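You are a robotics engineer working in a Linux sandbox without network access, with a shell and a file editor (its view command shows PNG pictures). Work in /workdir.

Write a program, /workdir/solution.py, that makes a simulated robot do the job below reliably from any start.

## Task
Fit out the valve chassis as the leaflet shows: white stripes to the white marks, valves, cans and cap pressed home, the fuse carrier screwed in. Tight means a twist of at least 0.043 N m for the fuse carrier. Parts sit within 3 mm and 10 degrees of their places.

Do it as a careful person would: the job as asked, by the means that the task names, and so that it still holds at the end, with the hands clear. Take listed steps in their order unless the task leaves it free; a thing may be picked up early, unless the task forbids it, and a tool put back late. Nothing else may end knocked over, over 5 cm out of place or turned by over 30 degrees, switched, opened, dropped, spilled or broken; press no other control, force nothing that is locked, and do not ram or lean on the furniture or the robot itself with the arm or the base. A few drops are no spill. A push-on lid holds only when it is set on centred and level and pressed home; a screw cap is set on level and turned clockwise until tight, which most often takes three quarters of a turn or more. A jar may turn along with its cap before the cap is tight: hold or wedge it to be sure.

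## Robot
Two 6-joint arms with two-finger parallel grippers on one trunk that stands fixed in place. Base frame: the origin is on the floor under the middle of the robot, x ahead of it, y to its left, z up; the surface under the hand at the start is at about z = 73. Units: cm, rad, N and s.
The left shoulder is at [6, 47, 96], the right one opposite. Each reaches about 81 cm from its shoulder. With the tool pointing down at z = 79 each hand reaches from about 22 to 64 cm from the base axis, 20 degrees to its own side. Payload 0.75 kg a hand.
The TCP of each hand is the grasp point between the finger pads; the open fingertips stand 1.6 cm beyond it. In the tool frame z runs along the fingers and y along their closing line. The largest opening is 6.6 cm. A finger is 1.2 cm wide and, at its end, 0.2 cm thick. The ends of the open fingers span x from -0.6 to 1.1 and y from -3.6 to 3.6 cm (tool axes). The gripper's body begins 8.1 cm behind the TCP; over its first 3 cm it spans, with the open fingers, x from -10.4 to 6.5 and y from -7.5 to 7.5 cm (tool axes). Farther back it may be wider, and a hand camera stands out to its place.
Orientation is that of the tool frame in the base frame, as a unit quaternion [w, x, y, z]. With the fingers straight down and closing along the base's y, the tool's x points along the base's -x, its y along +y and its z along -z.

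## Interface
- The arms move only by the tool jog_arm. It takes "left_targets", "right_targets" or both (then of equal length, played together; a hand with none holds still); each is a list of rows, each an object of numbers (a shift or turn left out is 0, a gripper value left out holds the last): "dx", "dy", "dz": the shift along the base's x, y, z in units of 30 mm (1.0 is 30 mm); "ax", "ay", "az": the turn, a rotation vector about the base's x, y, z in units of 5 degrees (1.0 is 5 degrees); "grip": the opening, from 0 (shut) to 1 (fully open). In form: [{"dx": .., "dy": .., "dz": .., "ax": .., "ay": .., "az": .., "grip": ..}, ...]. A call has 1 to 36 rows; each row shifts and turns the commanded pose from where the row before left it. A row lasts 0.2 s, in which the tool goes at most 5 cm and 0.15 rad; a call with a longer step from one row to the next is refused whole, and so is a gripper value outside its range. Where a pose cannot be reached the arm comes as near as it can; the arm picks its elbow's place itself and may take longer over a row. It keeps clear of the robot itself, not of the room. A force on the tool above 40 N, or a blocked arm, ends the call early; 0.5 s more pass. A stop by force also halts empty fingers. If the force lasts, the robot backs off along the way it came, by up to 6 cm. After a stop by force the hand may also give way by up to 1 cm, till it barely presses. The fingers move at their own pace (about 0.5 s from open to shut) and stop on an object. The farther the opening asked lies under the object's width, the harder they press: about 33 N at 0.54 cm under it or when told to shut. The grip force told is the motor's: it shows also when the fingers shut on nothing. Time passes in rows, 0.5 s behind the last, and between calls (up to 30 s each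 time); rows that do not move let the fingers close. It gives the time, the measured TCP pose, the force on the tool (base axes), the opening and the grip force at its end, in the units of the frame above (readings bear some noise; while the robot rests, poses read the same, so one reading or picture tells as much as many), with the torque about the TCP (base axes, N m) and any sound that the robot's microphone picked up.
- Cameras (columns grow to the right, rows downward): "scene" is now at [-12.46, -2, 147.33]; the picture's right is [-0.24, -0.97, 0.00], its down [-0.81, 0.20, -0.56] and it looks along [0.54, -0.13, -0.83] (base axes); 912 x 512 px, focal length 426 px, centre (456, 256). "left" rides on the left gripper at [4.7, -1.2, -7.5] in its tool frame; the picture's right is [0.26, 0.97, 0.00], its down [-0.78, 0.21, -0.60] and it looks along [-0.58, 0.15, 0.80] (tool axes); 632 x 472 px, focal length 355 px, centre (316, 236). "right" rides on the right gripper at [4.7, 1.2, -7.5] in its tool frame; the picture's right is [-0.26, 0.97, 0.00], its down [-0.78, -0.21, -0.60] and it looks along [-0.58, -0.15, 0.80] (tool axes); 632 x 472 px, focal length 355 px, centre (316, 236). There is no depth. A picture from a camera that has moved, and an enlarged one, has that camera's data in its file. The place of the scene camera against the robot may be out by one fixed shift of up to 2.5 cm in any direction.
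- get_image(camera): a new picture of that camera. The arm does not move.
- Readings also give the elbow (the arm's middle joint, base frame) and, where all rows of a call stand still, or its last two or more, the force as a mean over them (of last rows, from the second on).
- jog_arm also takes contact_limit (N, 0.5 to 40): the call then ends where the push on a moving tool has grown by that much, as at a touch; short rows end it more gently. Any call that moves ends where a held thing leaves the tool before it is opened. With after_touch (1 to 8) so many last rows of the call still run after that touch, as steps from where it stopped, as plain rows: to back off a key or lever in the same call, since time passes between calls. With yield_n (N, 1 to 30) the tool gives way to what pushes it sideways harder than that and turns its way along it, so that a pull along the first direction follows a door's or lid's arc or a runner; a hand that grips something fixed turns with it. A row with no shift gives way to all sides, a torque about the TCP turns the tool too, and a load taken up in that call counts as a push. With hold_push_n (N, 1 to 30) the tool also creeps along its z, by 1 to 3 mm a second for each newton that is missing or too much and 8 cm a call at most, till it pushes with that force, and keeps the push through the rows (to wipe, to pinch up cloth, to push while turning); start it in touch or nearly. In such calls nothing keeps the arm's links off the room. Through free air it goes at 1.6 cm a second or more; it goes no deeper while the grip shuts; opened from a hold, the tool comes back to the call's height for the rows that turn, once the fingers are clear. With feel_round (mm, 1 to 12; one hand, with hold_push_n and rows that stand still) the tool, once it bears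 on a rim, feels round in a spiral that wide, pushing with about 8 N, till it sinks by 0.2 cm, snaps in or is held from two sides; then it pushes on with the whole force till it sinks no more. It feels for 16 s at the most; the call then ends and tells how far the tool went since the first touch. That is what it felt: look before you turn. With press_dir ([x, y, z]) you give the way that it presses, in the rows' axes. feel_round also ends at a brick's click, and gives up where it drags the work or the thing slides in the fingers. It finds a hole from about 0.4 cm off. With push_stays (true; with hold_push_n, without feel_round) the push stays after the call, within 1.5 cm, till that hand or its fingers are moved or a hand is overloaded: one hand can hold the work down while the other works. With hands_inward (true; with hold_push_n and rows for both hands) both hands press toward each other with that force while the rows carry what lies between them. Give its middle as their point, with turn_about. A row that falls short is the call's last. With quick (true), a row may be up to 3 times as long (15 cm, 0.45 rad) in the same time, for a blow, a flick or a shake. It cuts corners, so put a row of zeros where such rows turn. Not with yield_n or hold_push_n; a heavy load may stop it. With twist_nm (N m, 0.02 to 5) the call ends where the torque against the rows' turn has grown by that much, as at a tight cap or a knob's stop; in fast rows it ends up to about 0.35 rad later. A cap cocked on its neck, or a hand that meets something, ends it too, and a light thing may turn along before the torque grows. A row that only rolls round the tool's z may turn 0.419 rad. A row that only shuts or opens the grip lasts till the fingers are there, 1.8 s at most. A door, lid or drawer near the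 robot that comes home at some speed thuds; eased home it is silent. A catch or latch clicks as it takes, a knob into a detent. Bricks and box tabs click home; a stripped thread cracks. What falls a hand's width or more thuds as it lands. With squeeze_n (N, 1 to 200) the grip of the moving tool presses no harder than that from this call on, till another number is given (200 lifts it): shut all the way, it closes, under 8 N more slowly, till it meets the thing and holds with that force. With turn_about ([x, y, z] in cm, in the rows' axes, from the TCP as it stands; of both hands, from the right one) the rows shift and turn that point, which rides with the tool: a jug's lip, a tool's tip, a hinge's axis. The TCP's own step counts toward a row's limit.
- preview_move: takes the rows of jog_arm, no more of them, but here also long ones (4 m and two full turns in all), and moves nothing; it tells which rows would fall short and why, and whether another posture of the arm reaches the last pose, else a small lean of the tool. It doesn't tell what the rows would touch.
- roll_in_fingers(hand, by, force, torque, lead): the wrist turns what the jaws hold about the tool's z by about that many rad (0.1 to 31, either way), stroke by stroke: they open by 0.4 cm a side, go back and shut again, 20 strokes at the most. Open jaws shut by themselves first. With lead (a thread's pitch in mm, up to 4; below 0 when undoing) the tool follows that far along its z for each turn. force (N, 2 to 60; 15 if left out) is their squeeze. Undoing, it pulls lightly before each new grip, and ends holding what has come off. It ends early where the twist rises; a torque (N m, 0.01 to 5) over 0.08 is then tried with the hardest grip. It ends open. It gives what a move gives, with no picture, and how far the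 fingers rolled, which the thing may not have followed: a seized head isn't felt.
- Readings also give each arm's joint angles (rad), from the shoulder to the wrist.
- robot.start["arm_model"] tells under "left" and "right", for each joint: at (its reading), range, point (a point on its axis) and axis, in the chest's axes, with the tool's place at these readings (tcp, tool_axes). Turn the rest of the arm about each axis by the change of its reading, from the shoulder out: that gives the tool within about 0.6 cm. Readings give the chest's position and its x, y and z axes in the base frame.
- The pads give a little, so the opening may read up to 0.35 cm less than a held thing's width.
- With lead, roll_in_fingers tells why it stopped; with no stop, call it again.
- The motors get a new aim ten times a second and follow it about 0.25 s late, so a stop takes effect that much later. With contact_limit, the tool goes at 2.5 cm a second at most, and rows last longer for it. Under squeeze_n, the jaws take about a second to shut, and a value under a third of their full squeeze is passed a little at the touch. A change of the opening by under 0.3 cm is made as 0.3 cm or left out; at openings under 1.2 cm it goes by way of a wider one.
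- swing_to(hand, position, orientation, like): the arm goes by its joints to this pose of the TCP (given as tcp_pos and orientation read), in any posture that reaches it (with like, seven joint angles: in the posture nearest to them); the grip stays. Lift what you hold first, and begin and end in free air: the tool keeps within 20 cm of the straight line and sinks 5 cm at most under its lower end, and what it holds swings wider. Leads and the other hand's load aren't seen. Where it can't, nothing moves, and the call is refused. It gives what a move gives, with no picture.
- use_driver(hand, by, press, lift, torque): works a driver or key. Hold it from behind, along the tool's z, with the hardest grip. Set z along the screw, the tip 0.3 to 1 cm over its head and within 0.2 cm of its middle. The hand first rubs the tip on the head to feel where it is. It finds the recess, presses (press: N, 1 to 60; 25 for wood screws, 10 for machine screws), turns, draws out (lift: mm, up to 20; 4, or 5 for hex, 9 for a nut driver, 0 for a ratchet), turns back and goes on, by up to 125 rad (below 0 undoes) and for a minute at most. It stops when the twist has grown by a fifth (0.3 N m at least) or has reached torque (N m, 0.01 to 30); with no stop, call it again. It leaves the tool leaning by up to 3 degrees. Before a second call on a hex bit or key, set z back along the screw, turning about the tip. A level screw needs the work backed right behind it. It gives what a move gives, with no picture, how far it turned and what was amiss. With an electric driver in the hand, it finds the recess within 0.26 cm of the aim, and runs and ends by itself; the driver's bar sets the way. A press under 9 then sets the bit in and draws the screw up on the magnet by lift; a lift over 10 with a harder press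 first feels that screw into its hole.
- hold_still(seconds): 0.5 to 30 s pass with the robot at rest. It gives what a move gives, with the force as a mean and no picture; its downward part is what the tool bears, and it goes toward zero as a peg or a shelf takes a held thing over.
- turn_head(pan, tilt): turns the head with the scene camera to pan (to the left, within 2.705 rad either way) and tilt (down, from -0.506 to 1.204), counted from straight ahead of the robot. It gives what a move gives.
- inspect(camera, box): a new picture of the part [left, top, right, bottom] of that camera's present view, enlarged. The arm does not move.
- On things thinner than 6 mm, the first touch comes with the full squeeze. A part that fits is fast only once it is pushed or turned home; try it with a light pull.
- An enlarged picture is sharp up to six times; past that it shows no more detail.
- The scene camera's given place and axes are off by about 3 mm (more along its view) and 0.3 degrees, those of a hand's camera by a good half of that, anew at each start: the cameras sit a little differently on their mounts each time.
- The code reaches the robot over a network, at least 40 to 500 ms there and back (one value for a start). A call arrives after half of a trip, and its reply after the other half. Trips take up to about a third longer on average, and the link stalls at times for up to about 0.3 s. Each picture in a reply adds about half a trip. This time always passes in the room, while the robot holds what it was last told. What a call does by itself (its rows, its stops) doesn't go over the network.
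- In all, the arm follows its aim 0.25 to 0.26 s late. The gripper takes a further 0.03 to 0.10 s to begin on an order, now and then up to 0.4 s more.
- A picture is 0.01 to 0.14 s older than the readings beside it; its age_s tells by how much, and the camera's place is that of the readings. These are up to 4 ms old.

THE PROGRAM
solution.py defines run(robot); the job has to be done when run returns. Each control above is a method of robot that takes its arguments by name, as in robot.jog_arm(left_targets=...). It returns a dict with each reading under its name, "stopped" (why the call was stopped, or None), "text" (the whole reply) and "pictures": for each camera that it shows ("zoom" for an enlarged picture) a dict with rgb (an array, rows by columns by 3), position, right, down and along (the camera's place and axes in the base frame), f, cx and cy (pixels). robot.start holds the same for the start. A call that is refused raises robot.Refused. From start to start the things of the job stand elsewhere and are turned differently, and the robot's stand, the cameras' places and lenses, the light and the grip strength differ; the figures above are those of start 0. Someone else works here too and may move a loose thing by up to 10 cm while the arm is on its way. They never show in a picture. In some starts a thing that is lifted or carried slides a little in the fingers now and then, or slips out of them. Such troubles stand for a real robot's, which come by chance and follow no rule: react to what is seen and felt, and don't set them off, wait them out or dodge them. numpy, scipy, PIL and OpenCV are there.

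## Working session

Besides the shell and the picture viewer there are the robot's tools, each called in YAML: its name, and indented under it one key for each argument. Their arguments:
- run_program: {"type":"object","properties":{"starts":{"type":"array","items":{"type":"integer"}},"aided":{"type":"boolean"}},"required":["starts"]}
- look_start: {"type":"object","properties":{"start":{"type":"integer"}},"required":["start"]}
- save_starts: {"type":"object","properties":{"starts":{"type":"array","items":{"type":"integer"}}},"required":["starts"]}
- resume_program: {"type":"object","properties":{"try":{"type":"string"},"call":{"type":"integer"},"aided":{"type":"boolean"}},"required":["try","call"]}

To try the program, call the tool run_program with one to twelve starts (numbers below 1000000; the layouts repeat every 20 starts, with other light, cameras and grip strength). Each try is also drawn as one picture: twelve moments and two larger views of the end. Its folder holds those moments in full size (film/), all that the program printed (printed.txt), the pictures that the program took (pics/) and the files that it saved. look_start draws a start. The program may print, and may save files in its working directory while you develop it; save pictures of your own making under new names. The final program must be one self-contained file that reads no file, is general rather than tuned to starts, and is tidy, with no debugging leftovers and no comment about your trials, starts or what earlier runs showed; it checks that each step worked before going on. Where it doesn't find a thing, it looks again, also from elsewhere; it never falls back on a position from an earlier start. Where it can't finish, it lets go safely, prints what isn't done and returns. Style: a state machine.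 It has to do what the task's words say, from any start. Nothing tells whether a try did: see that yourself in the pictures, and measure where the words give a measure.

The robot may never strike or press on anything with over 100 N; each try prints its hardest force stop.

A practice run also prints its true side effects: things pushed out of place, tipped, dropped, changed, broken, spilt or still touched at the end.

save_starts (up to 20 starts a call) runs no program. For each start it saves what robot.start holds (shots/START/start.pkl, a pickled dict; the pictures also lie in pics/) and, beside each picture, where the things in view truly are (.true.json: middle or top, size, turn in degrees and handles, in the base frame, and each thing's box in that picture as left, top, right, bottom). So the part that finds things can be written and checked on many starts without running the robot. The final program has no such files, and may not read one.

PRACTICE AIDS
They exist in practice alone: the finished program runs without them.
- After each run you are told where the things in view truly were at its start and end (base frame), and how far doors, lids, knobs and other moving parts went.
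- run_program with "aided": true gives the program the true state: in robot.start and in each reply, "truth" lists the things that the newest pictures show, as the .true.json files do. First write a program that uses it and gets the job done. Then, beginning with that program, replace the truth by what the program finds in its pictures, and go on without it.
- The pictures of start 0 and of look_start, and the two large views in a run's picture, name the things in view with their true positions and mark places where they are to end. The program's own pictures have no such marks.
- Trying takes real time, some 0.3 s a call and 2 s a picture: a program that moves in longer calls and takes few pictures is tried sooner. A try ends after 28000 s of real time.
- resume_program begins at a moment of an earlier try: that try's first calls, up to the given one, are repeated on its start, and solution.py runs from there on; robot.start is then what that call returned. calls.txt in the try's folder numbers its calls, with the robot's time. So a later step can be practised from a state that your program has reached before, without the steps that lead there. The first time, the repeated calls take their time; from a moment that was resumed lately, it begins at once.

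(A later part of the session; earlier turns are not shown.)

run_program:
  starts: [24,49,58,37,42,46]
  aided: true

```text
start 24: the program ran to its end; ended at 118 s after 48 calls; force stops 0; side effects: vc fuse is still touched; picture: runs/018_start24/film.png
truly, at the start (base frame, cm): fuse carrier middle [44.0, -25.4, 75.3], turned 60.0 degrees; black valve middle [60.9, 15.2, 79.2], turned -111.0 degrees; green valve middle [58.3, 21.5, 78.4], turned -51.0 degrees; plug-in capacitor middle [49.6, -28.7, 78.3], turned -85.0 degrees; white top cap middle [41.1, 23.5, 73.8], turned 101.0 degrees; red valve middle [48.0, 16.5, 77.6], turned -71.0 degrees; red valve middle [51.8, 22.2, 77.6], turned -136.0 degrees; red valve middle [54.5, 15.9, 77.6], turned -86.0 degrees; screening can middle [35.2, -27.3, 77.7], turned 60.0 degrees; screening can middle [41.0, -30.6, 77.7], turned 60.0 degrees; screening can middle [46.8, -34.0, 77.7], turned 60.0 degrees; brown valve middle [38.4, -22.2, 78.1], turned -150.0 degrees; small valve stand middle [42.5, -28.0, 74.2], turned -120.0 degrees; valve chassis middle [52.3, -3.0, 76.7], turned -90.0 degrees; valve stand middle [54.8, 18.9, 74.2], turned -96.0 degrees
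truly, at the end (base frame, cm): fuse carrier middle [52.1, -9.5, 81.4], turned 40.0 degrees; black valve middle [60.9, 15.2, 79.2], turned -111.0 degrees; green valve middle [58.3, 21.5, 78.4], turned -51.0 degrees; plug-in capacitor middle [49.7, -28.6, 78.3], turned -85.0 degrees; white top cap middle [41.1, 23.5, 73.8], turned 101.0 degrees; red valve middle [48.0, 16.5, 77.6], turned -71.0 degrees; red valve middle [51.8, 22.2, 77.6], turned -136.0 degrees; red valve middle [54.5, 15.9, 77.6], turned -86.0 degrees; screening can middle [35.3, -27.2, 77.7], turned 60.0 degrees; screening can middle [41.1, -30.6, 77.7], turned 60.0 degrees; screening can middle [46.9, -33.9, 77.7], turned 60.0 degrees; brown valve middle [38.5, -22.1, 78.1], turned -150.0 degrees; valve chassis middle [52.3, -3.0, 76.7], turned -90.0 degrees; small valve stand middle [42.6, -28.0, 74.2], turned -120.0 degrees; leaflet middle [80.6, -11.6, 86.3], turned -95.0 degrees; valve stand middle [54.8, 18.9, 74.2], turned -96.0 degrees
Setback: the fuse carrier does not show in the fingers.

start 49: the program ran to its end; ended at 261 s after 110 calls; force stops 0; side effects: none; picture: runs/018_start49/film.png
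truly, at the start (base frame, cm): fuse carrier middle [57.1, -25.9, 75.3], turned 121.0 degrees; black valve middle [55.3, 16.4, 79.2], turned -114.0 degrees; green valve middle [53.1, 22.8, 78.4], turned -54.0 degrees; plug-in capacitor middle [62.7, -22.5, 78.3], turned -24.0 degrees; white top cap middle [42.6, 32.0, 73.8], turned 90.0 degrees; red valve middle [42.5, 18.4, 77.6], turned -74.0 degrees; red valve middle [46.6, 23.9, 77.6], turned -139.0 degrees; red valve middle [48.9, 17.4, 77.6], turned -89.0 degrees; screening can middle [54.5, -34.5, 77.7], turned 121.0 degrees; screening can middle [60.2, -31.0, 77.7], turned 121.0 degrees; screening can middle [65.9, -27.6, 77.7], turned 121.0 degrees; brown valve middle [51.5, -29.3, 78.1], turned -89.0 degrees; valve stand middle [49.4, 20.4, 74.2], turned -99.0 degrees; valve chassis middle [52.3, -3.0, 76.7], turned -90.0 degrees; small valve stand middle [58.7, -28.5, 74.2], turned -59.0 degrees
truly, at the end (base frame, cm): fuse carrier middle [51.9, -9.7, 78.2], turned 176.0 degrees; black valve middle [55.3, 16.4, 79.2], turned -114.0 degrees; green valve middle [53.1, 22.8, 78.4], turned -54.0 degrees; plug-in capacitor middle [62.7, -22.5, 78.3], turned -24.0 degrees; white top cap middle [42.6, 32.0, 73.8], turned 90.0 degrees; red valve middle [42.5, 18.4, 77.6], turned -74.0 degrees; red valve middle [46.6, 23.9, 77.6], turned -139.0 degrees; red valve middle [48.9, 17.4, 77.6], turned -89.0 degrees; screening can middle [54.5, -34.5, 77.7], turned 121.0 degrees; screening can middle [60.2, -31.0, 77.7], turned 121.0 degrees; screening can middle [65.9, -27.6, 77.7], turned 121.0 degrees; brown valve middle [51.5, -29.3, 78.1], turned -89.0 degrees; valve chassis middle [52.2, -3.1, 76.7],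 turned -91.0 degrees; small valve stand middle [58.7, -28.5, 74.2], turned -59.0 degrees; leaflet middle [81.9, 0.4, 86.3], turned -89.0 degrees; scrap tray middle [51.8, 49.0, 74.2], turned -90.0 degrees
Setback: the jaws missed the fuse carrier.

start 58: the program ran to its end; ended at 1091 s after 538 calls; force stops 0; side effects: none; picture: runs/018_start58/film.png
truly, at the start (base frame, cm): fuse carrier middle [59.6, -21.6, 75.3], turned 97.0 degrees; black valve middle [55.4, 17.7, 79.2], turned -98.0 degrees; green valve middle [51.5, 23.3, 78.4], turned -38.0 degrees; plug-in capacitor middle [66.0, -20.8, 78.3], turned -48.0 degrees; white top cap middle [54.5, 29.9, 73.8], turned 122.0 degrees; red valve middle [42.5, 16.2, 77.6], turned -58.0 degrees; red valve middle [45.0, 22.6, 77.6], turned -123.0 degrees; red valve middle [48.9, 17.0, 77.6], turned -73.0 degrees; screening can middle [53.7, -28.4, 77.7], turned 97.0 degrees; screening can middle [60.3, -27.6, 77.7], turned 97.0 degrees; screening can middle [67.0, -26.8, 77.7], turned 97.0 degrees; brown valve middle [53.1, -22.4, 78.1], turned -113.0 degrees; valve stand middle [48.6, 20.0, 74.2], turned -83.0 degrees; valve chassis middle [52.3, -3.0, 76.7], turned -90.0 degrees
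truly, at the end (base frame, cm): fuse carrier middle [52.1, -9.6, 78.2], turned 34.0 degrees; black valve middle [56.5, 6.8, 81.8], turned -90.0 degrees; green valve middle [56.5, 0.6, 80.9], turned -90.0 degrees; plug-in capacitor middle [56.5, -5.6, 80.8], turned -90.0 degrees; white top cap middle [56.5, 6.8, 87.1], turned 103.0 degrees; red valve middle [48.3, -5.6, 80.1], turned -90.0 degrees; red valve middle [48.3, 0.6, 80.1], turned -90.0 degrees; red valve middle [48.3, 6.8, 80.1], turned -90.0 degrees; screening can middle [48.3, 6.8, 80.3], turned 115.0 degrees; screening can middle [48.3, 0.6, 80.3], turned 149.0 degrees; screening can middle [48.3, -5.6, 80.3], turned 126.0 degrees; brown valve middle [48.3, -12.2, 80.6], turned -89.0 degrees; scrap tray middle [51.8, 49.0, 74.2], turned -90.0 degrees; new winding middle [47.8, 61.0, 74.7], turned 90.0 degrees; valve stand middle [48.6, 19.8, 74.2], turned -83.0 degrees; small valve stand middle [60.0, -24.6, 74.2], turned -83.0 degrees

start 37: the program ran to its end; ended at 111 s after 49 calls; force stops 0; side effects: vc fuse is still touched; picture: runs/018_start37/film.png
truly, at the start (base frame, cm): fuse carrier middle [59.8, -26.5, 75.3], turned 105.0 degrees; black valve middle [64.5, 18.1, 79.2], turned -102.0 degrees; green valve middle [60.9, 23.9, 78.4], turned -42.0 degrees; plug-in capacitor middle [66.1, -24.8, 78.3], turned -40.0 degrees; white top cap middle [39.9, 20.9, 73.8], turned 95.0 degrees; red valve middle [51.5, 17.3, 77.6], turned -62.0 degrees; red valve middle [54.3, 23.5, 77.6], turned -127.0 degrees; red valve middle [58.0, 17.7, 77.6], turned -77.0 degrees; screening can middle [54.9, -34.0, 77.7], turned 105.0 degrees; screening can middle [61.4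, -32.3, 77.7], turned 105.0 degrees; screening can middle [67.9, -30.6, 77.7], turned 105.0 degrees; brown valve middle [53.6, -28.2, 78.1], turned -105.0 degrees; small valve stand middle [60.6, -29.4, 74.2], turned -75.0 degrees; valve chassis middle [52.3, -3.0, 76.7], turned -90.0 degrees
truly, at the end (base frame, cm): fuse carrier middle [52.1, -9.6, 80.9], turned 44.0 degrees; black valve middle [64.5, 18.1, 79.2], turned -102.0 degrees; green valve middle [60.9, 23.9, 78.4], turned -42.0 degrees; plug-in capacitor middle [66.1, -24.8, 78.3], turned -40.0 degrees; white top cap middle [39.9, 20.9, 73.8], turned 95.0 degrees; red valve middle [51.5, 17.3, 77.6], turned -62.0 degrees; red valve middle [54.3, 23.5, 77.6], turned -127.0 degrees; red valve middle [58.0, 17.7, 77.6], turned -77.0 degrees; screening can middle [54.9, -34.0, 77.7], turned 105.0 degrees; screening can middle [61.4, -32.3, 77.7], turned 105.0 degrees; screening can middle [67.9, -30.6, 77.7], turned 105.0 degrees; brown valve middle [53.6, -28.2, 78.1], turned -105.0 degrees; valve chassis middle [52.3, -3.0, 76.7], turned -90.0 degrees; small valve stand middle [60.6, -29.4, 74.2], turned -75.0 degrees; leaflet middle [83.3, -5.8, 86.3], turned -91.0 degrees; scrap tray middle [51.8, 49.0, 74.2], turned -90.0 degrees
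Setback: the fuse carrier does not show in the fingers.

start 42: the program ran to its end; ended at 283 s after 112 calls; force stops 0; side effects: none; picture: runs/018_start42/film.png
truly, at the start (base frame, cm): fuse carrier middle [50.5, -23.6, 75.3], turned 89.0 degrees; black valve middle [57.2, 15.6, 79.2], turned -110.0 degrees; green valve middle [54.5, 21.9, 78.4], turned -50.0 degrees; plug-in capacitor middle [57.0, -23.7, 78.3], turned -56.0 degrees; white top cap middle [53.2, 29.3, 73.8], turned 117.0 degrees; red valve middle [44.2, 16.7, 77.6], turned -70.0 degrees; red valve middle [47.9, 22.4, 77.6], turned -135.0 degrees; red valve middle [50.7, 16.2, 77.6], turned -85.0 degrees; screening can middle [43.7, -29.5, 77.7], turned 89.0 degrees; screening can middle [50.4, -29.6, 77.7], turned 89.0 degrees; screening can middle [57.1, -29.7, 77.7], turned 89.0 degrees; brown valve middle [44.0, -23.5, 78.1], turned -121.0 degrees; small valve stand middle [50.4, -26.6, 74.2], turned -91.0 degrees; valve stand middle [50.9, 19.1, 74.2], turned -95.0 degrees; valve chassis middle [52.3, -3.0, 76.7], turned -90.0 degrees
truly, at the end (base frame, cm): fuse carrier middle [52.1, -9.6, 78.2], turned -39.0 degrees; black valve middle [57.2, 15.6, 79.2], turned -110.0 degrees; green valve middle [54.5, 21.9, 78.4], turned -50.0 degrees; plug-in capacitor middle [57.0, -23.7, 78.3], turned -56.0 degrees; white top cap middle [53.2, 29.3, 73.8], turned 117.0 degrees; red valve middle [44.2, 16.7, 77.6], turned -70.0 degrees; red valve middle [47.9, 22.4, 77.6], turned -135.0 degrees; red valve middle [50.7, 16.2, 77.6], turned -85.0 degrees; screening can middle [43.7, -29.5, 77.7], turned 89.0 degrees; screening can middle [50.4, -29.6, 77.7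], turned 89.0 degrees; screening can middle [57.1, -29.7, 77.7], turned 89.0 degrees; brown valve middle [44.0, -23.5, 78.1], turned -121.0 degrees; valve chassis middle [52.3, -3.0, 76.7], turned -90.0 degrees; small valve stand middle [50.4, -26.6, 74.2], turned -91.0 degrees; leaflet middle [78.5, -5.1, 86.3], turned -77.0 degrees; valve stand middle [50.9, 19.1, 74.2], turned -95.0 degrees
Setback: the jaws missed the fuse carrier.

start 46: the program ran to its end; ended at 240 s after 100 calls; force stops 0; side effects: none; picture: runs/018_start46/film.png
truly, at the start (base frame, cm): fuse carrier middle [57.1, -23.7, 75.3], turned 105.0 degrees; black valve middle [50.5, 17.3, 79.2], turned -111.0 degrees; green valve middle [47.9, 23.6, 78.4], turned -51.0 degrees; plug-in capacitor middle [63.3, -22.0, 78.3], turned -40.0 degrees; white top cap middle [50.8, 32.8, 73.8], turned 90.0 degrees; red valve middle [37.6, 18.6, 77.6], turned -71.0 degrees; red valve middle [41.4, 24.2, 77.6], turned -136.0 degrees; red valve middle [44.0, 17.9, 77.6], turned -86.0 degrees; screening can middle [52.2, -31.3, 77.7], turned 105.0 degrees; screening can middle [58.7, -29.5, 77.7], turned 105.0 degrees; screening can middle [65.1, -27.7, 77.7], turned 105.0 degrees; brown valve middle [50.8, -25.4, 78.1], turned -105.0 degrees; valve stand middle [44.3, 20.9, 74.2], turned -96.0 degrees; small valve stand middle [57.9, -26.6, 74.2], turned -75.0 degrees; valve chassis middle [52.3, -3.0, 76.7], turned -90.0 degrees
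truly, at the end (base frame, cm): fuse carrier middle [52.1, -9.6, 78.2], turned 25.0 degrees; black valve middle [50.5, 17.3, 79.2], turned -111.0 degrees; green valve middle [47.9, 23.6, 78.4], turned -51.0 degrees; plug-in capacitor middle [63.3, -22.0, 78.3], turned -40.0 degrees; white top cap middle [50.8, 32.8, 73.8], turned 90.0 degrees; red valve middle [37.6, 18.6, 77.6], turned -71.0 degrees; red valve middle [41.4, 24.2, 77.6], turned -136.0 degrees; red valve middle [44.0, 17.9, 77.6], turned -86.0 degrees; screening can middle [52.2, -31.3, 77.7], turned 105.0 degrees; screening can middle [58.7, -29.5, 77.7], turned 105.0 degrees; screening can middle [65.1, -27.7, 77.7], turned 105.0 degrees; brown valve middle [50.8, -25.4, 78.1], turned -105.0 degrees; valve chassis middle [52.3, -3.0, 76.7], turned -90.0 degrees; small valve stand middle [57.9, -26.6, 74.2], turned -75.0 degrees; scrap tray middle [51.8, 49.0, 74.2], turned -90.0 degrees; leaflet middle [82.7, 2.8, 86.3], turned -88.0 degrees
Setback: the jaws missed the fuse carrier.
```

```bash
cd /workdir; for s in 24 37 49 42 46; do echo == $s; tail -n +14 runs/018_start$s/log.txt | cut -c1-170; done
```

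```text
== 24
approach fuse carrier #38 t=93 [33.91 -41.63 97.94] F [0 1 -0] op 6.59
   plan 1.84 grip 3.3 h59 t0 h39 t0
   close  [0.76, 0.62] moved [0.09 0.10 0.04] [0.0 -0.0 0.1] est-true [0.05 -0.15 0.10] yaw -0 tilt 0.0/0
take fuse carrier #40 t=101 [44.41 -25.38 85.43] F [0 0 1] op 3.6
   settle 1 [0.05 0.05 -0.03] [2 0 -2]
align fuse carrier #47 t=117 [52.39 -9.39 83.26] F [-4 -3 -1] op 2.04
   held TROUBLE [0.0, 0.0] moved [0.00 0.00 0.00] [0.0 0.0 0.0] est-true [-0.01 -0.05 0.03] yaw 0 tilt 0.1/0
Setback: the fuse carrier does not show in the fingers.
recover fuse carrier #48 t=117 [52.43 -9.39 83.28] F [-4 -3 -1] op 2.04
right 7 [1.01 0.30 -0.28 -2.45 -0.72 -3.83] [0.08 0.08 0.06] [-2 -33 -15 -3 -4 -0 2 -5 1 3 0 1]
left 7 [1.01 0.23 -0.41 -3.29 -0.07 0.07] [0.03 -0.04 -0.16] [-2 -38 -27 -7 -3 -2 2 -2 -3 3 11 4]
END 12 left; chassis [52.56 -2.88 76.41] calls 48 t 117.4 cpu 22
== 37
approach fuse carrier #38 t=85 [33.87 -42.06 97.76] F [-1 0 1] op 6.61
   plan 2.59 grip 3.3 h100 t0 h38 t0
   close  [0.74, 0.71] moved [0.10 0.01 -0.16] [0.0 -0.0 -0.1] est-true [-0.32 -0.25 0.04] yaw 0 tilt 0.0/0
take fuse carrier #40 t=93 [59.11 -27.85 85.04] F [-3 -2 -1] op 3.61
   settle 2 [-0.01 0.01 0.06] [-3 -1 0]
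align fuse carrier #48 t=110 [51.90 -10.63 82.84] F [-2 -2 -0] op 2.04
   held TROUBLE [0.0, 0.0] moved [0.00 0.00 0.00] [0.0 0.0 0.0] est-true [-0.16 -0.05 -0.02] yaw 0 tilt 0.3/0
Setback: the fuse carrier does not show in the fingers.
recover fuse carrier #49 t=110 [51.89 -10.62 82.88] F [-2 -2 -0] op 2.04
right 7 [-0.30 0.23 0.06 -2.64 2.29 1.88] [0.22 0.06 -0.15] [-4 -37 -20 -3 -8 -2 2 -10 -4 4 6 4]
left 7 [-0.12 -0.11 -0.16 2.85 -1.33 0.56] [0.04 0.00 -0.16] [-2 -37 -19 -3 -7 -2 2 -6 1 5 5 6]
END 12 left; chassis [52.22 -3.98 76.28] calls 49 t 110.5 cpu 21
== 49
approach fuse carrier #38 t=82 [33.87 -42.67 97.67] F [-1 0 -1] op 6.59
   plan 2.14 grip 3.3 h-57 t0 h39 t0
   close  [0.76, 0.9] moved [-0.17 0.17 0.08] [-0.2 -0.3 -0.2] est-true [-0.15 0.02 0.21] yaw -0 tilt 0.4/0
take fuse carrier #40 t=90 [56.92 -25.68 85.19] F [0 -0 1] op 3.6
   settle 1 [0.06 0.06 -0.00] [0 0 -0]
align fuse carrier #47 t=107 [51.98 -9.28 83.01] F [-0 0 -0] op 2.05
   held  [1.0, 0.47] moved [-0.03 -0.02 -0.05] [-0.0 0.0 0.0] est-true [-0.09 -0.04 0.12] yaw 0 tilt 0.3/1
insert fuse carrier #48 t=107 [51.95 -9.28 83.05] F [-0 0 -0] op 2.05
   settle 4 [-0.01 0.05 -0.07] [-2 -0 -1]
   lower 7 [0.01 0.06 0.01] [6 5 -2]
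screw fuse carrier #60 t=125 [52.09 -9.24 80.33] F [6 5 -2] op 2.03
   let_go [-0.01 0.03 0.05] F was [6 5 -2] est-true [0.03 -0.07 -0.01] yaw 0 tilt 0.0/0
   settle 4 [-0.13 -0.15 -0.58] [4 3 -1]
   settle 4 [0.14 0.05 0.33] [0 -1 0]
   settle 4 [-0.09 -0.15 -0.29] [0 1 -1]
   settle 3 [-0.03 -0.00 -0.10] [1 1 -1]
   settle 3 [0.06 0.01 0.15] [-2 -1 -1]
   settle 1 [-0.09 0.03 0.13] [1 0 0]
    ! 103 jog_arm stopped in row 12 (right hand): the torque grew by the amount asked; the commanded pose is now the measured one
   settle 4 [0.60 0.63 1.49] [1 0 0]
Setback: the jaws missed the fuse carrier.
recover fuse carrier #110 t=261 [52.85 -8.75 82.22] F [-1 -1 0] op 0.0
right 7 [-1.58 -1.01 0.85 5.02 -0.10 2.46] [-0.19 -0.17 -0.06] [2 -44 -18 -23 -24 10 10 -8 6 -13 -10 18]
left 7 [-0.01 0.16 -0.54 -0.72 1.40 1.77] [0.06 -0.14 -0.02] [-2 -36 -15 -8 -9 -0 4 -6 2 2 5 8]
END 12 left; chassis [52.25 -2.74 76.34] calls 110 t 260.9 cpu 23
== 42
approach fuse carrier #38 t=88 [33.81 -42.08 97.90] F [1 -0 1] op 6.6
   plan 1.67 grip 3.3 h88 t0 h39 t0
   close  [0.75, 0.71] moved [0.11 -0.00 -0.08] [-0.1 0.0 -0.0] est-true [-0.09 -0.11 0.10] yaw 0 tilt 0.1/0
take fuse carrier #40 t=96 [49.83 -23.86 85.24] F [-0 1 -0] op 3.61
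   settle 1 [0.06 -0.05 0.08] [-1 0 -0]
align fuse carrier #47 t=112 [51.38 -9.72 83.03] F [-3 -2 -0] op 2.05
   held  [0.92, 0.77] moved [0.04 -0.02 0.02] [0.0 -0.0 -0.0] est-true [-0.16 -0.08 0.10] yaw -0 tilt 0.6/0
insert fuse carrier #48 t=112 [51.40 -9.76 83.01] F [-3 -2 -0] op 2.05
   settle 3 [-0.01 0.04 0.16] [-0 -1 -1]
   lower 7 [-0.23 -0.01 0.03] [-0 0 0]
screw fuse carrier #59 t=131 [51.50 -9.86 80.33] F [-0 0 0] op 2.05
   let_go [-0.11 -0.08 0.00] F was [-0 0 0] est-true [0.00 -0.07 -0.01] yaw -0 tilt 0.0/0
   settle 4 [-0.08 0.03 0.07] [-2 -1 -0]
   settle 4 [-0.17 -0.06 -0.32] [5 5 -2]
   settle 2 [0.02 -0.03 0.11] [-2 -1 -1]
   settle 4 [-0.11 0.11 -0.13] [1 0 -2]
   settle 4 [0.05 0.13 0.42] [-0 -0 0]
   settle 4 [-0.10 0.26 0.42] [4 2 0]
    ! 105 jog_arm stopped in row 21 (right hand): the torque grew by the amount asked; the commanded pose is now the measured one
   settle 4 [0.63 0.69 1.51] [4 4 -1]
Setback: the jaws missed the fuse carrier.
recover fuse carrier #112 t=283 [52.35 -8.99 82.32] F [0 0 -1] op 0.02
right 7 [-0.05 -0.01 0.24 -0.44 1.34 -3.27] [-0.15 -0.00 -0.36] [4 -64 -23 -27 -22 12 12 -22 1 -17 -8 20]
left 7 [0.19 -0.07 0.13 -0.23 0.97 1.73] [0.07 0.08 -0.45] [-2 -36 -15 -5 -7 -4 2 -6 -2 3 3 3]
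END 12 left; chassis [51.87 -3.12 76.30] calls 112 t 283.0 cpu 22
== 46
approach fuse carrier #38 t=81 [33.74 -41.52 97.90] F [1 0 0] op 6.6
   plan 2.05 grip 3.3 h104 t0 h39 t0
   close  [0.78, 0.71] moved [0.02 0.07 -0.00] [-0.0 -0.0 -0.1] est-true [-0.04 -0.08 0.09] yaw -0 tilt 0.0/0
take fuse carrier #40 t=89 [57.41 -24.14 85.36] F [-2 -1 0] op 3.61
   settle 1 [0.01 -0.03 0.10] [-2 -1 0]
align fuse carrier #47 t=104 [52.46 -9.85 83.19] F [-3 -3 0] op 2.05
   held  [1.0, 0.46] moved [0.05 -0.05 0.03] [-0.0 -0.0 -0.0] est-true [0.03 -0.06 -0.10] yaw -0 tilt 0.3/0
insert fuse carrier #48 t=104 [52.48 -9.86 83.28] F [-3 -3 0] op 2.05
   settle 4 [-0.04 -0.12 -0.13] [-2 -2 -1]
   lower 5 [-0.05 0.03 -0.09] [4 3 -1]
screw fuse carrier #58 t=120 [52.42 -10.03 80.49] F [4 3 -1] op 2.05
   let_go [0.01 0.01 0.20] F was [4 3 -1] est-true [0.01 -0.07 -0.01] yaw -0 tilt 0.0/0
   settle 2 [0.03 -0.01 0.10] [-3 -2 0]
   settle 1 [0.01 0.00 -0.20] [-2 -2 -0]
   settle 2 [0.09 0.04 -0.19] [4 3 -0]
   settle 3 [0.06 0.02 -0.13] [4 2 -1]
   settle 2 [-0.01 -0.03 -0.11] [1 0 -1]
   settle 1 [0.03 0.04 -0.15] [-2 -1 0]
    ! 93 jog_arm stopped in row 10 (right hand): the torque grew by the amount asked; the commanded pose is now the measured one
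   settle 4 [0.36 0.38 1.00] [-3 -1 1]
Setback: the jaws missed the fuse carrier.
recover fuse carrier #100 t=240 [52.90 -9.70 81.34] F [-1 -1 -0] op 0.0
right 7 [1.28 0.19 -0.19 -4.43 -0.67 -5.62] [-0.10 -0.09 -0.16] [1 -41 -4 -21 -30 14 9 -2 20 -11 -16 22]
left 7 [-1.06 0.14 -0.78 3.60 0.26 1.51] [0.18 -0.04 -0.12] [-2 -36 -20 -5 -6 -2 2 -4 -2 3 3 2]
END 12 left; chassis [52.65 -3.34 76.38] calls 100 t 239.9 cpu 22
```

```bash
cd /workdir && cat dev/lib.py dev/mont.py; ls runs/018_start24/pics | tail -5; grep -E "held|close|plan|False|let_go|!" runs/018_start58/log.txt | cut -c1-150
```

```text
# dev: loads the src parts into one namespace
import glob, os, pickle, sys, json, time
for f in sorted(glob.glob('/workdir/src/[0-9]*.py')): exec(compile(open(f).read(),f,'exec'))
sys.path.insert(0,'/workdir/dev')
from mont import mont
np.set_printoptions(precision=2,suppress=True,linewidth=170)
D=math.radians
def F(x,k='%.2f'): return '['+' '.join(k%v for v in np.ravel(x))+']'
def load(run):
    st,out=pickle.load(open(f'/workdir/runs/{run}/log.pkl','rb'))
    for e in out: e['pic']['rgb']=cv2.imdecode(e['pic']['rgb'],1)
    return st,out
def overlay(view,group,things,held=None,up=1,crop=False):
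    im=cv2.resize(view.rgb[...,::-1].astype(np.uint8),None,fx=up,fy=up,interpolation=cv2.INTER_CUBIC)
    e=view.outline(group,things,held); uv=view.project(apply(group[0].pose,e.points))
    if len(uv):
        gap,ok=nearest_edges(view,uv,e,2)
        for u,g,o in zip(uv,gap,ok): cv2.circle(im,tuple((((u+.5)*up-.5)*8).astype(int).tolist()),7,(0,255,0) if o and abs(g)<1 else (255,0,255),-1,cv2.LINE_AA,3)
    for f in view.fingers:
        h=view.hull(f)
        if h is not None: cv2.polylines(im,[(view.pixels(h)*up).astype(np.int32)],True,(255,255,0),1)
    if crop and len(uv):
        a=np.maximum(0,(uv.min(0)-10)*up).astype(int); b=((uv.max(0)+10)*up).astype(int); im=im[a[1]:b[1],a[0]:b[0]]
    return im
import sys, cv2, numpy as np
def mont(out, files, cols, scale=1.0, label=True):
    ims=[]
    for f in files:
        im=cv2.imread(f) if isinstance(f,str) else f
        if scale!=1: im=cv2.resize(im,None,fx=scale,fy=scale,interpolation=cv2.INTER_AREA if scale<1 else cv2.INTER_CUBIC)
        if label and isinstance(f,str): cv2.putText(im,f.split('/')[-1][:-4],(4,16),0,0.5,(0,255,255),1)
        ims.append(im)
    h=max(i.shape[0] for i in ims); w=max(i.shape[1] for i in ims)
    rows=(len(ims)+cols-1)//cols
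    M=np.zeros((rows*h,cols*w,3),np.uint8)
    for k,i in enumerate(ims):
        M[k//cols*h:k//cols*h+i.shape[0],k%cols*w:k%cols*w+i.shape[1]]=i
    cv2.imwrite(out,M)
if __name__=='__main__':
    mont(sys.argv[1],sys.argv[4:],int(sys.argv[2]),float(sys.argv[3]))
051_zoom.png
054_right.json
054_right.png
064_right.json
064_right.png
   plan 2.02 grip 3.3 h95 t0 h39 t0
   close  [0.69, 0.7] moved [0.13 0.07 -0.06] [0.0 -0.0 -0.1] est-true [-0.04 -0.10 0.08] yaw 0 tilt 0.0/0
   held  [0.79, 0.64] moved [0.08 -0.00 0.03] [0.0 -0.1 0.0] est-true [-0.16 -0.03 0.07] yaw 0 tilt 0.1/0
   let_go [-0.06 -0.17 -0.10] F was [1 1 1] est-true [-0.02 -0.07 -0.01] yaw -0 tilt 0.0/0
    ! 107 jog_arm stopped in row 10 (right hand): the torque grew by the amount asked; the commanded pose is now the measured one
    ! 115 jog_arm stopped in row 2 (right hand): the torque grew by the amount asked; the commanded pose is now the measured one
   plan 5.23 grip 6.6 h66 t25 h23 t25
   close  [0.86, 0.9] moved [-0.08 -0.06 0.12] [-0.1 0.0 -1.6] est-true [-0.07 -0.17 0.13] yaw -1 tilt 0.1/0
   held  [0.83, 0.82] moved [-0.02 -0.06 0.03] [-0.1 0.2 0.7] est-true [-0.15 -0.13 0.17] yaw -1 tilt 2.2/2
    ! 143 jog_arm  heard: snap
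   let_go [0.04 -0.01 0.02] F was [-1 2 9] est-true [0.04 -0.06 0.01] yaw -0 tilt 0.0/0
   plan 0.57 grip 5.8 h-8 t30 h-43 t30
   close  [0.8, 0.79] moved [0.19 -0.15 0.15] [-0.0 0.1 47.4] est-true [0.29 0.00 0.20] yaw 2 tilt 0.1/0
   plan 0.79 grip 5.8 h-5 t30 h-59 t30
   close  [0.83, 0.83] moved [-0.01 -0.04 -0.00] [-0.0 0.1 -0.5] est-true [0.28 -0.03 0.20] yaw 1 tilt 0.2/0
   held  [0.75, 0.48] moved [0.06 -0.06 0.02] [-0.5 -1.1 -3.7] est-true [-0.11 0.20 0.17] yaw -1 tilt 0.6/1
   bear 1 [-0.20 0.14 -0.62] [-0 -0 0] False
    ! 177 jog_arm  heard: snap
   let_go [0.22 0.42 -0.24] F was [-1 -1 2] est-true [0.08 -0.01 -0.00] yaw -0 tilt 0.0/0
   plan 0.71 grip 6.6 h-31 t25 h-23 t25
   close  [0.87, 0.84] moved [0.01 0.02 -0.08] [-0.0 0.1 0.1] est-true [0.23 -0.02 0.18] yaw -1 tilt 0.2/0
   held  [0.77, 0.77] moved [-0.05 -0.08 0.02] [-0.2 -0.1 -0.1] est-true [0.02 0.02 0.14] yaw -1 tilt 0.4/0
    ! 206 jog_arm  heard: snap
   let_go [0.32 0.30 0.09] F was [-2 1 -5] est-true [0.11 0.04 -0.03] yaw -0 tilt 0.0/0
   plan 0.32 grip 2.2 h-20 t20 h-39 t20
   close  [0.82, 0.82] moved [0.27 -0.26 0.02] [0.0 0.0 -0.0] est-true [0.44 -0.07 0.15] yaw 0 tilt 0.0/0
   held  [0.77, 0.49] moved [-0.13 -0.01 -0.01] [0.3 0.6 0.0] est-true [0.04 0.09 0.13] yaw 0 tilt 1.1/0
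   bear 1 [-0.15 0.10 -0.55] [-0 1 8] False
    ! 235 jog_arm  heard: snap
   let_go [-0.02 0.01 -0.00] F was [-2 1 0] est-true [0.11 0.04 -0.01] yaw 0 tilt 0.0/0
   plan 0.39 grip 5.4 h-0 t30 h-51 t30
   close  [0.84, 0.89] moved [-0.04 0.00 0.04] [0.0 -0.1 25.4] est-true [0.15 0.02 0.18] yaw -0 tilt 0.1/0
   plan 0.24 grip 5.4 h-19 t30 h-51 t30
   close  [0.85, 0.76] moved [0.00 0.04 -0.00] [-0.0 -0.0 0.4] est-true [0.15 0.07 0.18] yaw 0 tilt 0.2/0
   held  [0.73, 0.51] moved [0.05 -0.09 -0.00] [-0.6 -0.7 0.0] est-true [-0.11 0.14 0.16] yaw 0 tilt 0.3/1
   bear 1 [0.00 0.01 -0.01] [2 -2 10] False
   bear 0 [0.00 0.00 0.00] [2 -2 10] False
   bear 0 [0.00 0.00 0.00] [2 -2 10] False
   bear 0 [0.00 0.00 0.00] [2 -2 10] False
   held  [0.73, 0.73] moved [-0.00 -0.00 0.03] [-0.2 -0.2 0.1] est-true [-0.15 0.25 0.14] yaw -0 tilt 0.1/1
   bear 1 [-0.02 0.02 -0.01] [1 -2 10] False
   bear 0 [0.00 0.00 0.00] [1 -2 10] False
   bear 0 [0.00 0.00 0.00] [1 -2 10] False
   bear 0 [0.00 0.00 0.00] [1 -2 10] False
   held  [0.73, 0.72] moved [-0.01 -0.00 0.00] [-0.1 0.0 0.0] est-true [-0.18 0.21 0.23] yaw 1 tilt 0.9/2
    ! 280 jog_arm  heard: snap
   let_go [-0.01 -0.02 -0.01] F was [-3 3 2] est-true [-0.02 -0.01 -0.01] yaw -0 tilt 0.0/0
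   plan 0.20 grip 5.4 h-75 t25 h-40 t25
   close  [0.85, 0.66] moved [0.13 0.03 -0.02] [-0.0 -0.0 1.4] est-true [0.29 0.11 0.13] yaw -1 tilt 0.2/0
   held  [0.68, 0.69] moved [0.06 0.08 0.11] [-0.5 -0.5 0.3] est-true [-0.13 0.09 0.21] yaw -0 tilt 0.3/0
   bear 2 [0.01 -0.01 0.01] [-0 1 11] False
   bear 0 [0.00 0.00 0.00] [-0 1 11] False
   bear 0 [0.00 0.00 0.00] [-0 1 11] False
   bear 0 [0.00 0.00 0.00] [-0 1 11] False
   held  [0.7, 0.69] moved [-0.01 -0.01 0.03] [-0.5 -0.2 0.0] est-true [-0.14 0.20 0.22] yaw -0 tilt 0.2/1
   bear 1 [0.06 -0.03 -0.02] [-1 1 11] False
   bear 0 [0.00 0.00 0.00] [-1 1 11] False
   bear 0 [0.00 0.00 0.00] [-1 1 11] False
   bear 0 [0.00 0.00 0.00] [-1 1 11] False
   held  [0.7, 0.69] moved [0.01 -0.01 0.01] [-0.2 -0.2 -0.0] est-true [-0.11 0.13 0.21] yaw -0 tilt 0.1/1
    ! 319 jog_arm  heard: snap
   let_go [-0.11 -0.16 -0.03] F was [-1 1 -1] est-true [0.01 0.04 -0.01] yaw -0 tilt 0.0/0
   plan 0.15 grip 5.4 h5 t25 h-44 t25
   close  [0.86, 0.79] moved [-0.01 -0.19 -0.01] [-0.1 0.0 10.7] est-true [0.20 -0.06 0.14] yaw -0 tilt 0.3/0
   plan 0.01 grip 5.4 h-27 t25 h-44 t25
   close  [0.88, 0.8] moved [-0.01 0.04 -0.01] [0.0 -0.0 0.2] est-true [0.20 -0.02 0.13] yaw 0 tilt 0.2/0
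   held  [0.65, 0.67] moved [0.02 -0.01 0.06] [-0.7 -0.2 -0.1] est-true [0.00 0.15 0.17] yaw 1 tilt 0.9/0
    ! 348 jog_arm  heard: snap
   let_go [-0.00 -0.01 0.01] F was [-1 2 5] est-true [0.04 0.09 -0.01] yaw -0 tilt 0.0/0
   plan 1.07 grip 7.4 h41 t35 h60 t35
   close  [0.8, 0.93] moved [0.06 -0.07 -0.09] [0.2 -0.0 0.3] est-true [-0.19 -0.05 0.06] yaw 0 tilt 0.1/0
   held  [0.87, 0.87] moved [0.06 0.01 0.13] [1.2 0.4 -0.0] est-true [-0.03 -0.18 0.15] yaw 0 tilt 1.4/1
   bear 1 [-0.03 -0.01 0.01] [-1 -2 14] False
   let_go [0.05 -0.02 -0.05] F was [-1 -0 -1] est-true [0.04 0.09 -0.08] yaw 0 tilt 0.0/0
    ! 405 jog_arm  heard: snap
   plan 0.26 grip 6.0 h19 t25 h72 t25
   close  [0.89, 0.86] moved [-0.10 0.03 0.03] [0.1 -0.1 0.0] est-true [-0.22 -0.05 0.10] yaw 0 tilt 0.2/0
   held  [0.94, 0.94] moved [-0.02 0.05 0.07] [0.6 0.6 0.0] est-true [0.02 -0.13 0.09] yaw 0 tilt 0.7/1
    ! 450 jog_arm  heard: snap
   let_go [-0.34 0.51 0.04] F was [0 -2 -5] est-true [0.01 0.04 0.02] yaw 0 tilt 0.0/0
   plan 0.00 grip 6.0 h18 t25 h44 t25
   close  [0.85, 0.8] moved [-0.01 -0.01 -0.01] [0.0 -0.1 -0.1] est-true [-0.29 -0.09 0.10] yaw 0 tilt 0.2/0
   held  [0.84, 0.85] moved [-0.04 0.15 0.03] [0.4 -0.1 0.0] est-true [-0.18 -0.11 0.16] yaw -0 tilt 1.1/1
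   bear 2 [-0.01 -0.01 -0.06] [1 1 15] False
   let_go [-0.08 0.03 -0.00] F was [-1 -1 4] est-true [-0.02 -0.01 -0.08] yaw 0 tilt 0.0/0
    ! 504 jog_arm  heard: snap
   plan 0.04 grip 5.6 h7 t25 h39 t25
   close  [0.79, 0.7] moved [0.10 -0.03 0.01] [0.1 0.1 -31.1] est-true [-0.07 -0.06 0.03] yaw -2 tilt 0.1/0
   plan 0.01 grip 5.6 h15 t25 h39 t25
   close  [0.87, 0.8] moved [-0.01 0.02 -0.00] [-0.0 0.1 0.0] est-true [-0.09 -0.04 0.03] yaw -2 tilt 0.1/0
   held  [0.68, 0.73] moved [-0.05 -0.08 0.16] [0.3 -0.1 0.4] est-true [-0.18 -0.11 0.20] yaw -2 tilt 0.6/1
    ! 532 jog_arm  heard: snap
   let_go [0.01 -0.09 -0.04] F was [-3 -1 1] est-true [-0.06 -0.06 -0.02] yaw -1 tilt 0.0/0
```

```bash
cd /workdir && for d in runs/017* runs/018*; do echo $d $(stat -c %y $d/solution.py | cut -c12-19) $(stat -c %y $d/pics/* | sort | head -1| cut -c12-19) $(stat -c %y $d/log.txt | cut -c12-19) $(stat -c %y $d/film.png | cut -c12-19) $(ls $d/pics/*.png | wc -l); done; head -5 runs/018_start24/calls.txt | cut -c1-200; python3 dev/mont.py view/a.png 3 1 $(for s in 24 37 49 42 46; do ls runs/018_start$s/pics/*right.png | tail -1; done) $(ls runs/018_start58/pics/*right.png | sed -n 10p)
```

```text
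runs/017_start1 01:57:30 00:00:00 02:42:02 00:00:00 48
runs/018_start24 02:45:21 00:00:00 02:49:13 00:00:00 22
runs/018_start37 02:45:43 00:00:00 02:49:30 00:00:00 22
runs/018_start42 02:45:21 00:00:00 02:55:12 00:00:00 22
runs/018_start46 02:45:44 00:00:00 02:53:53 00:00:00 22
runs/018_start49 02:45:21 00:00:00 02:54:50 00:00:00 22
runs/018_start58 02:45:20 00:00:00 03:31:14 00:00:00 52
1 1.4 s swing_to
2 3.8 s swing_to
3 5.2 s turn_head
4 5.6 s get_image
5 6.1 s inspect
```

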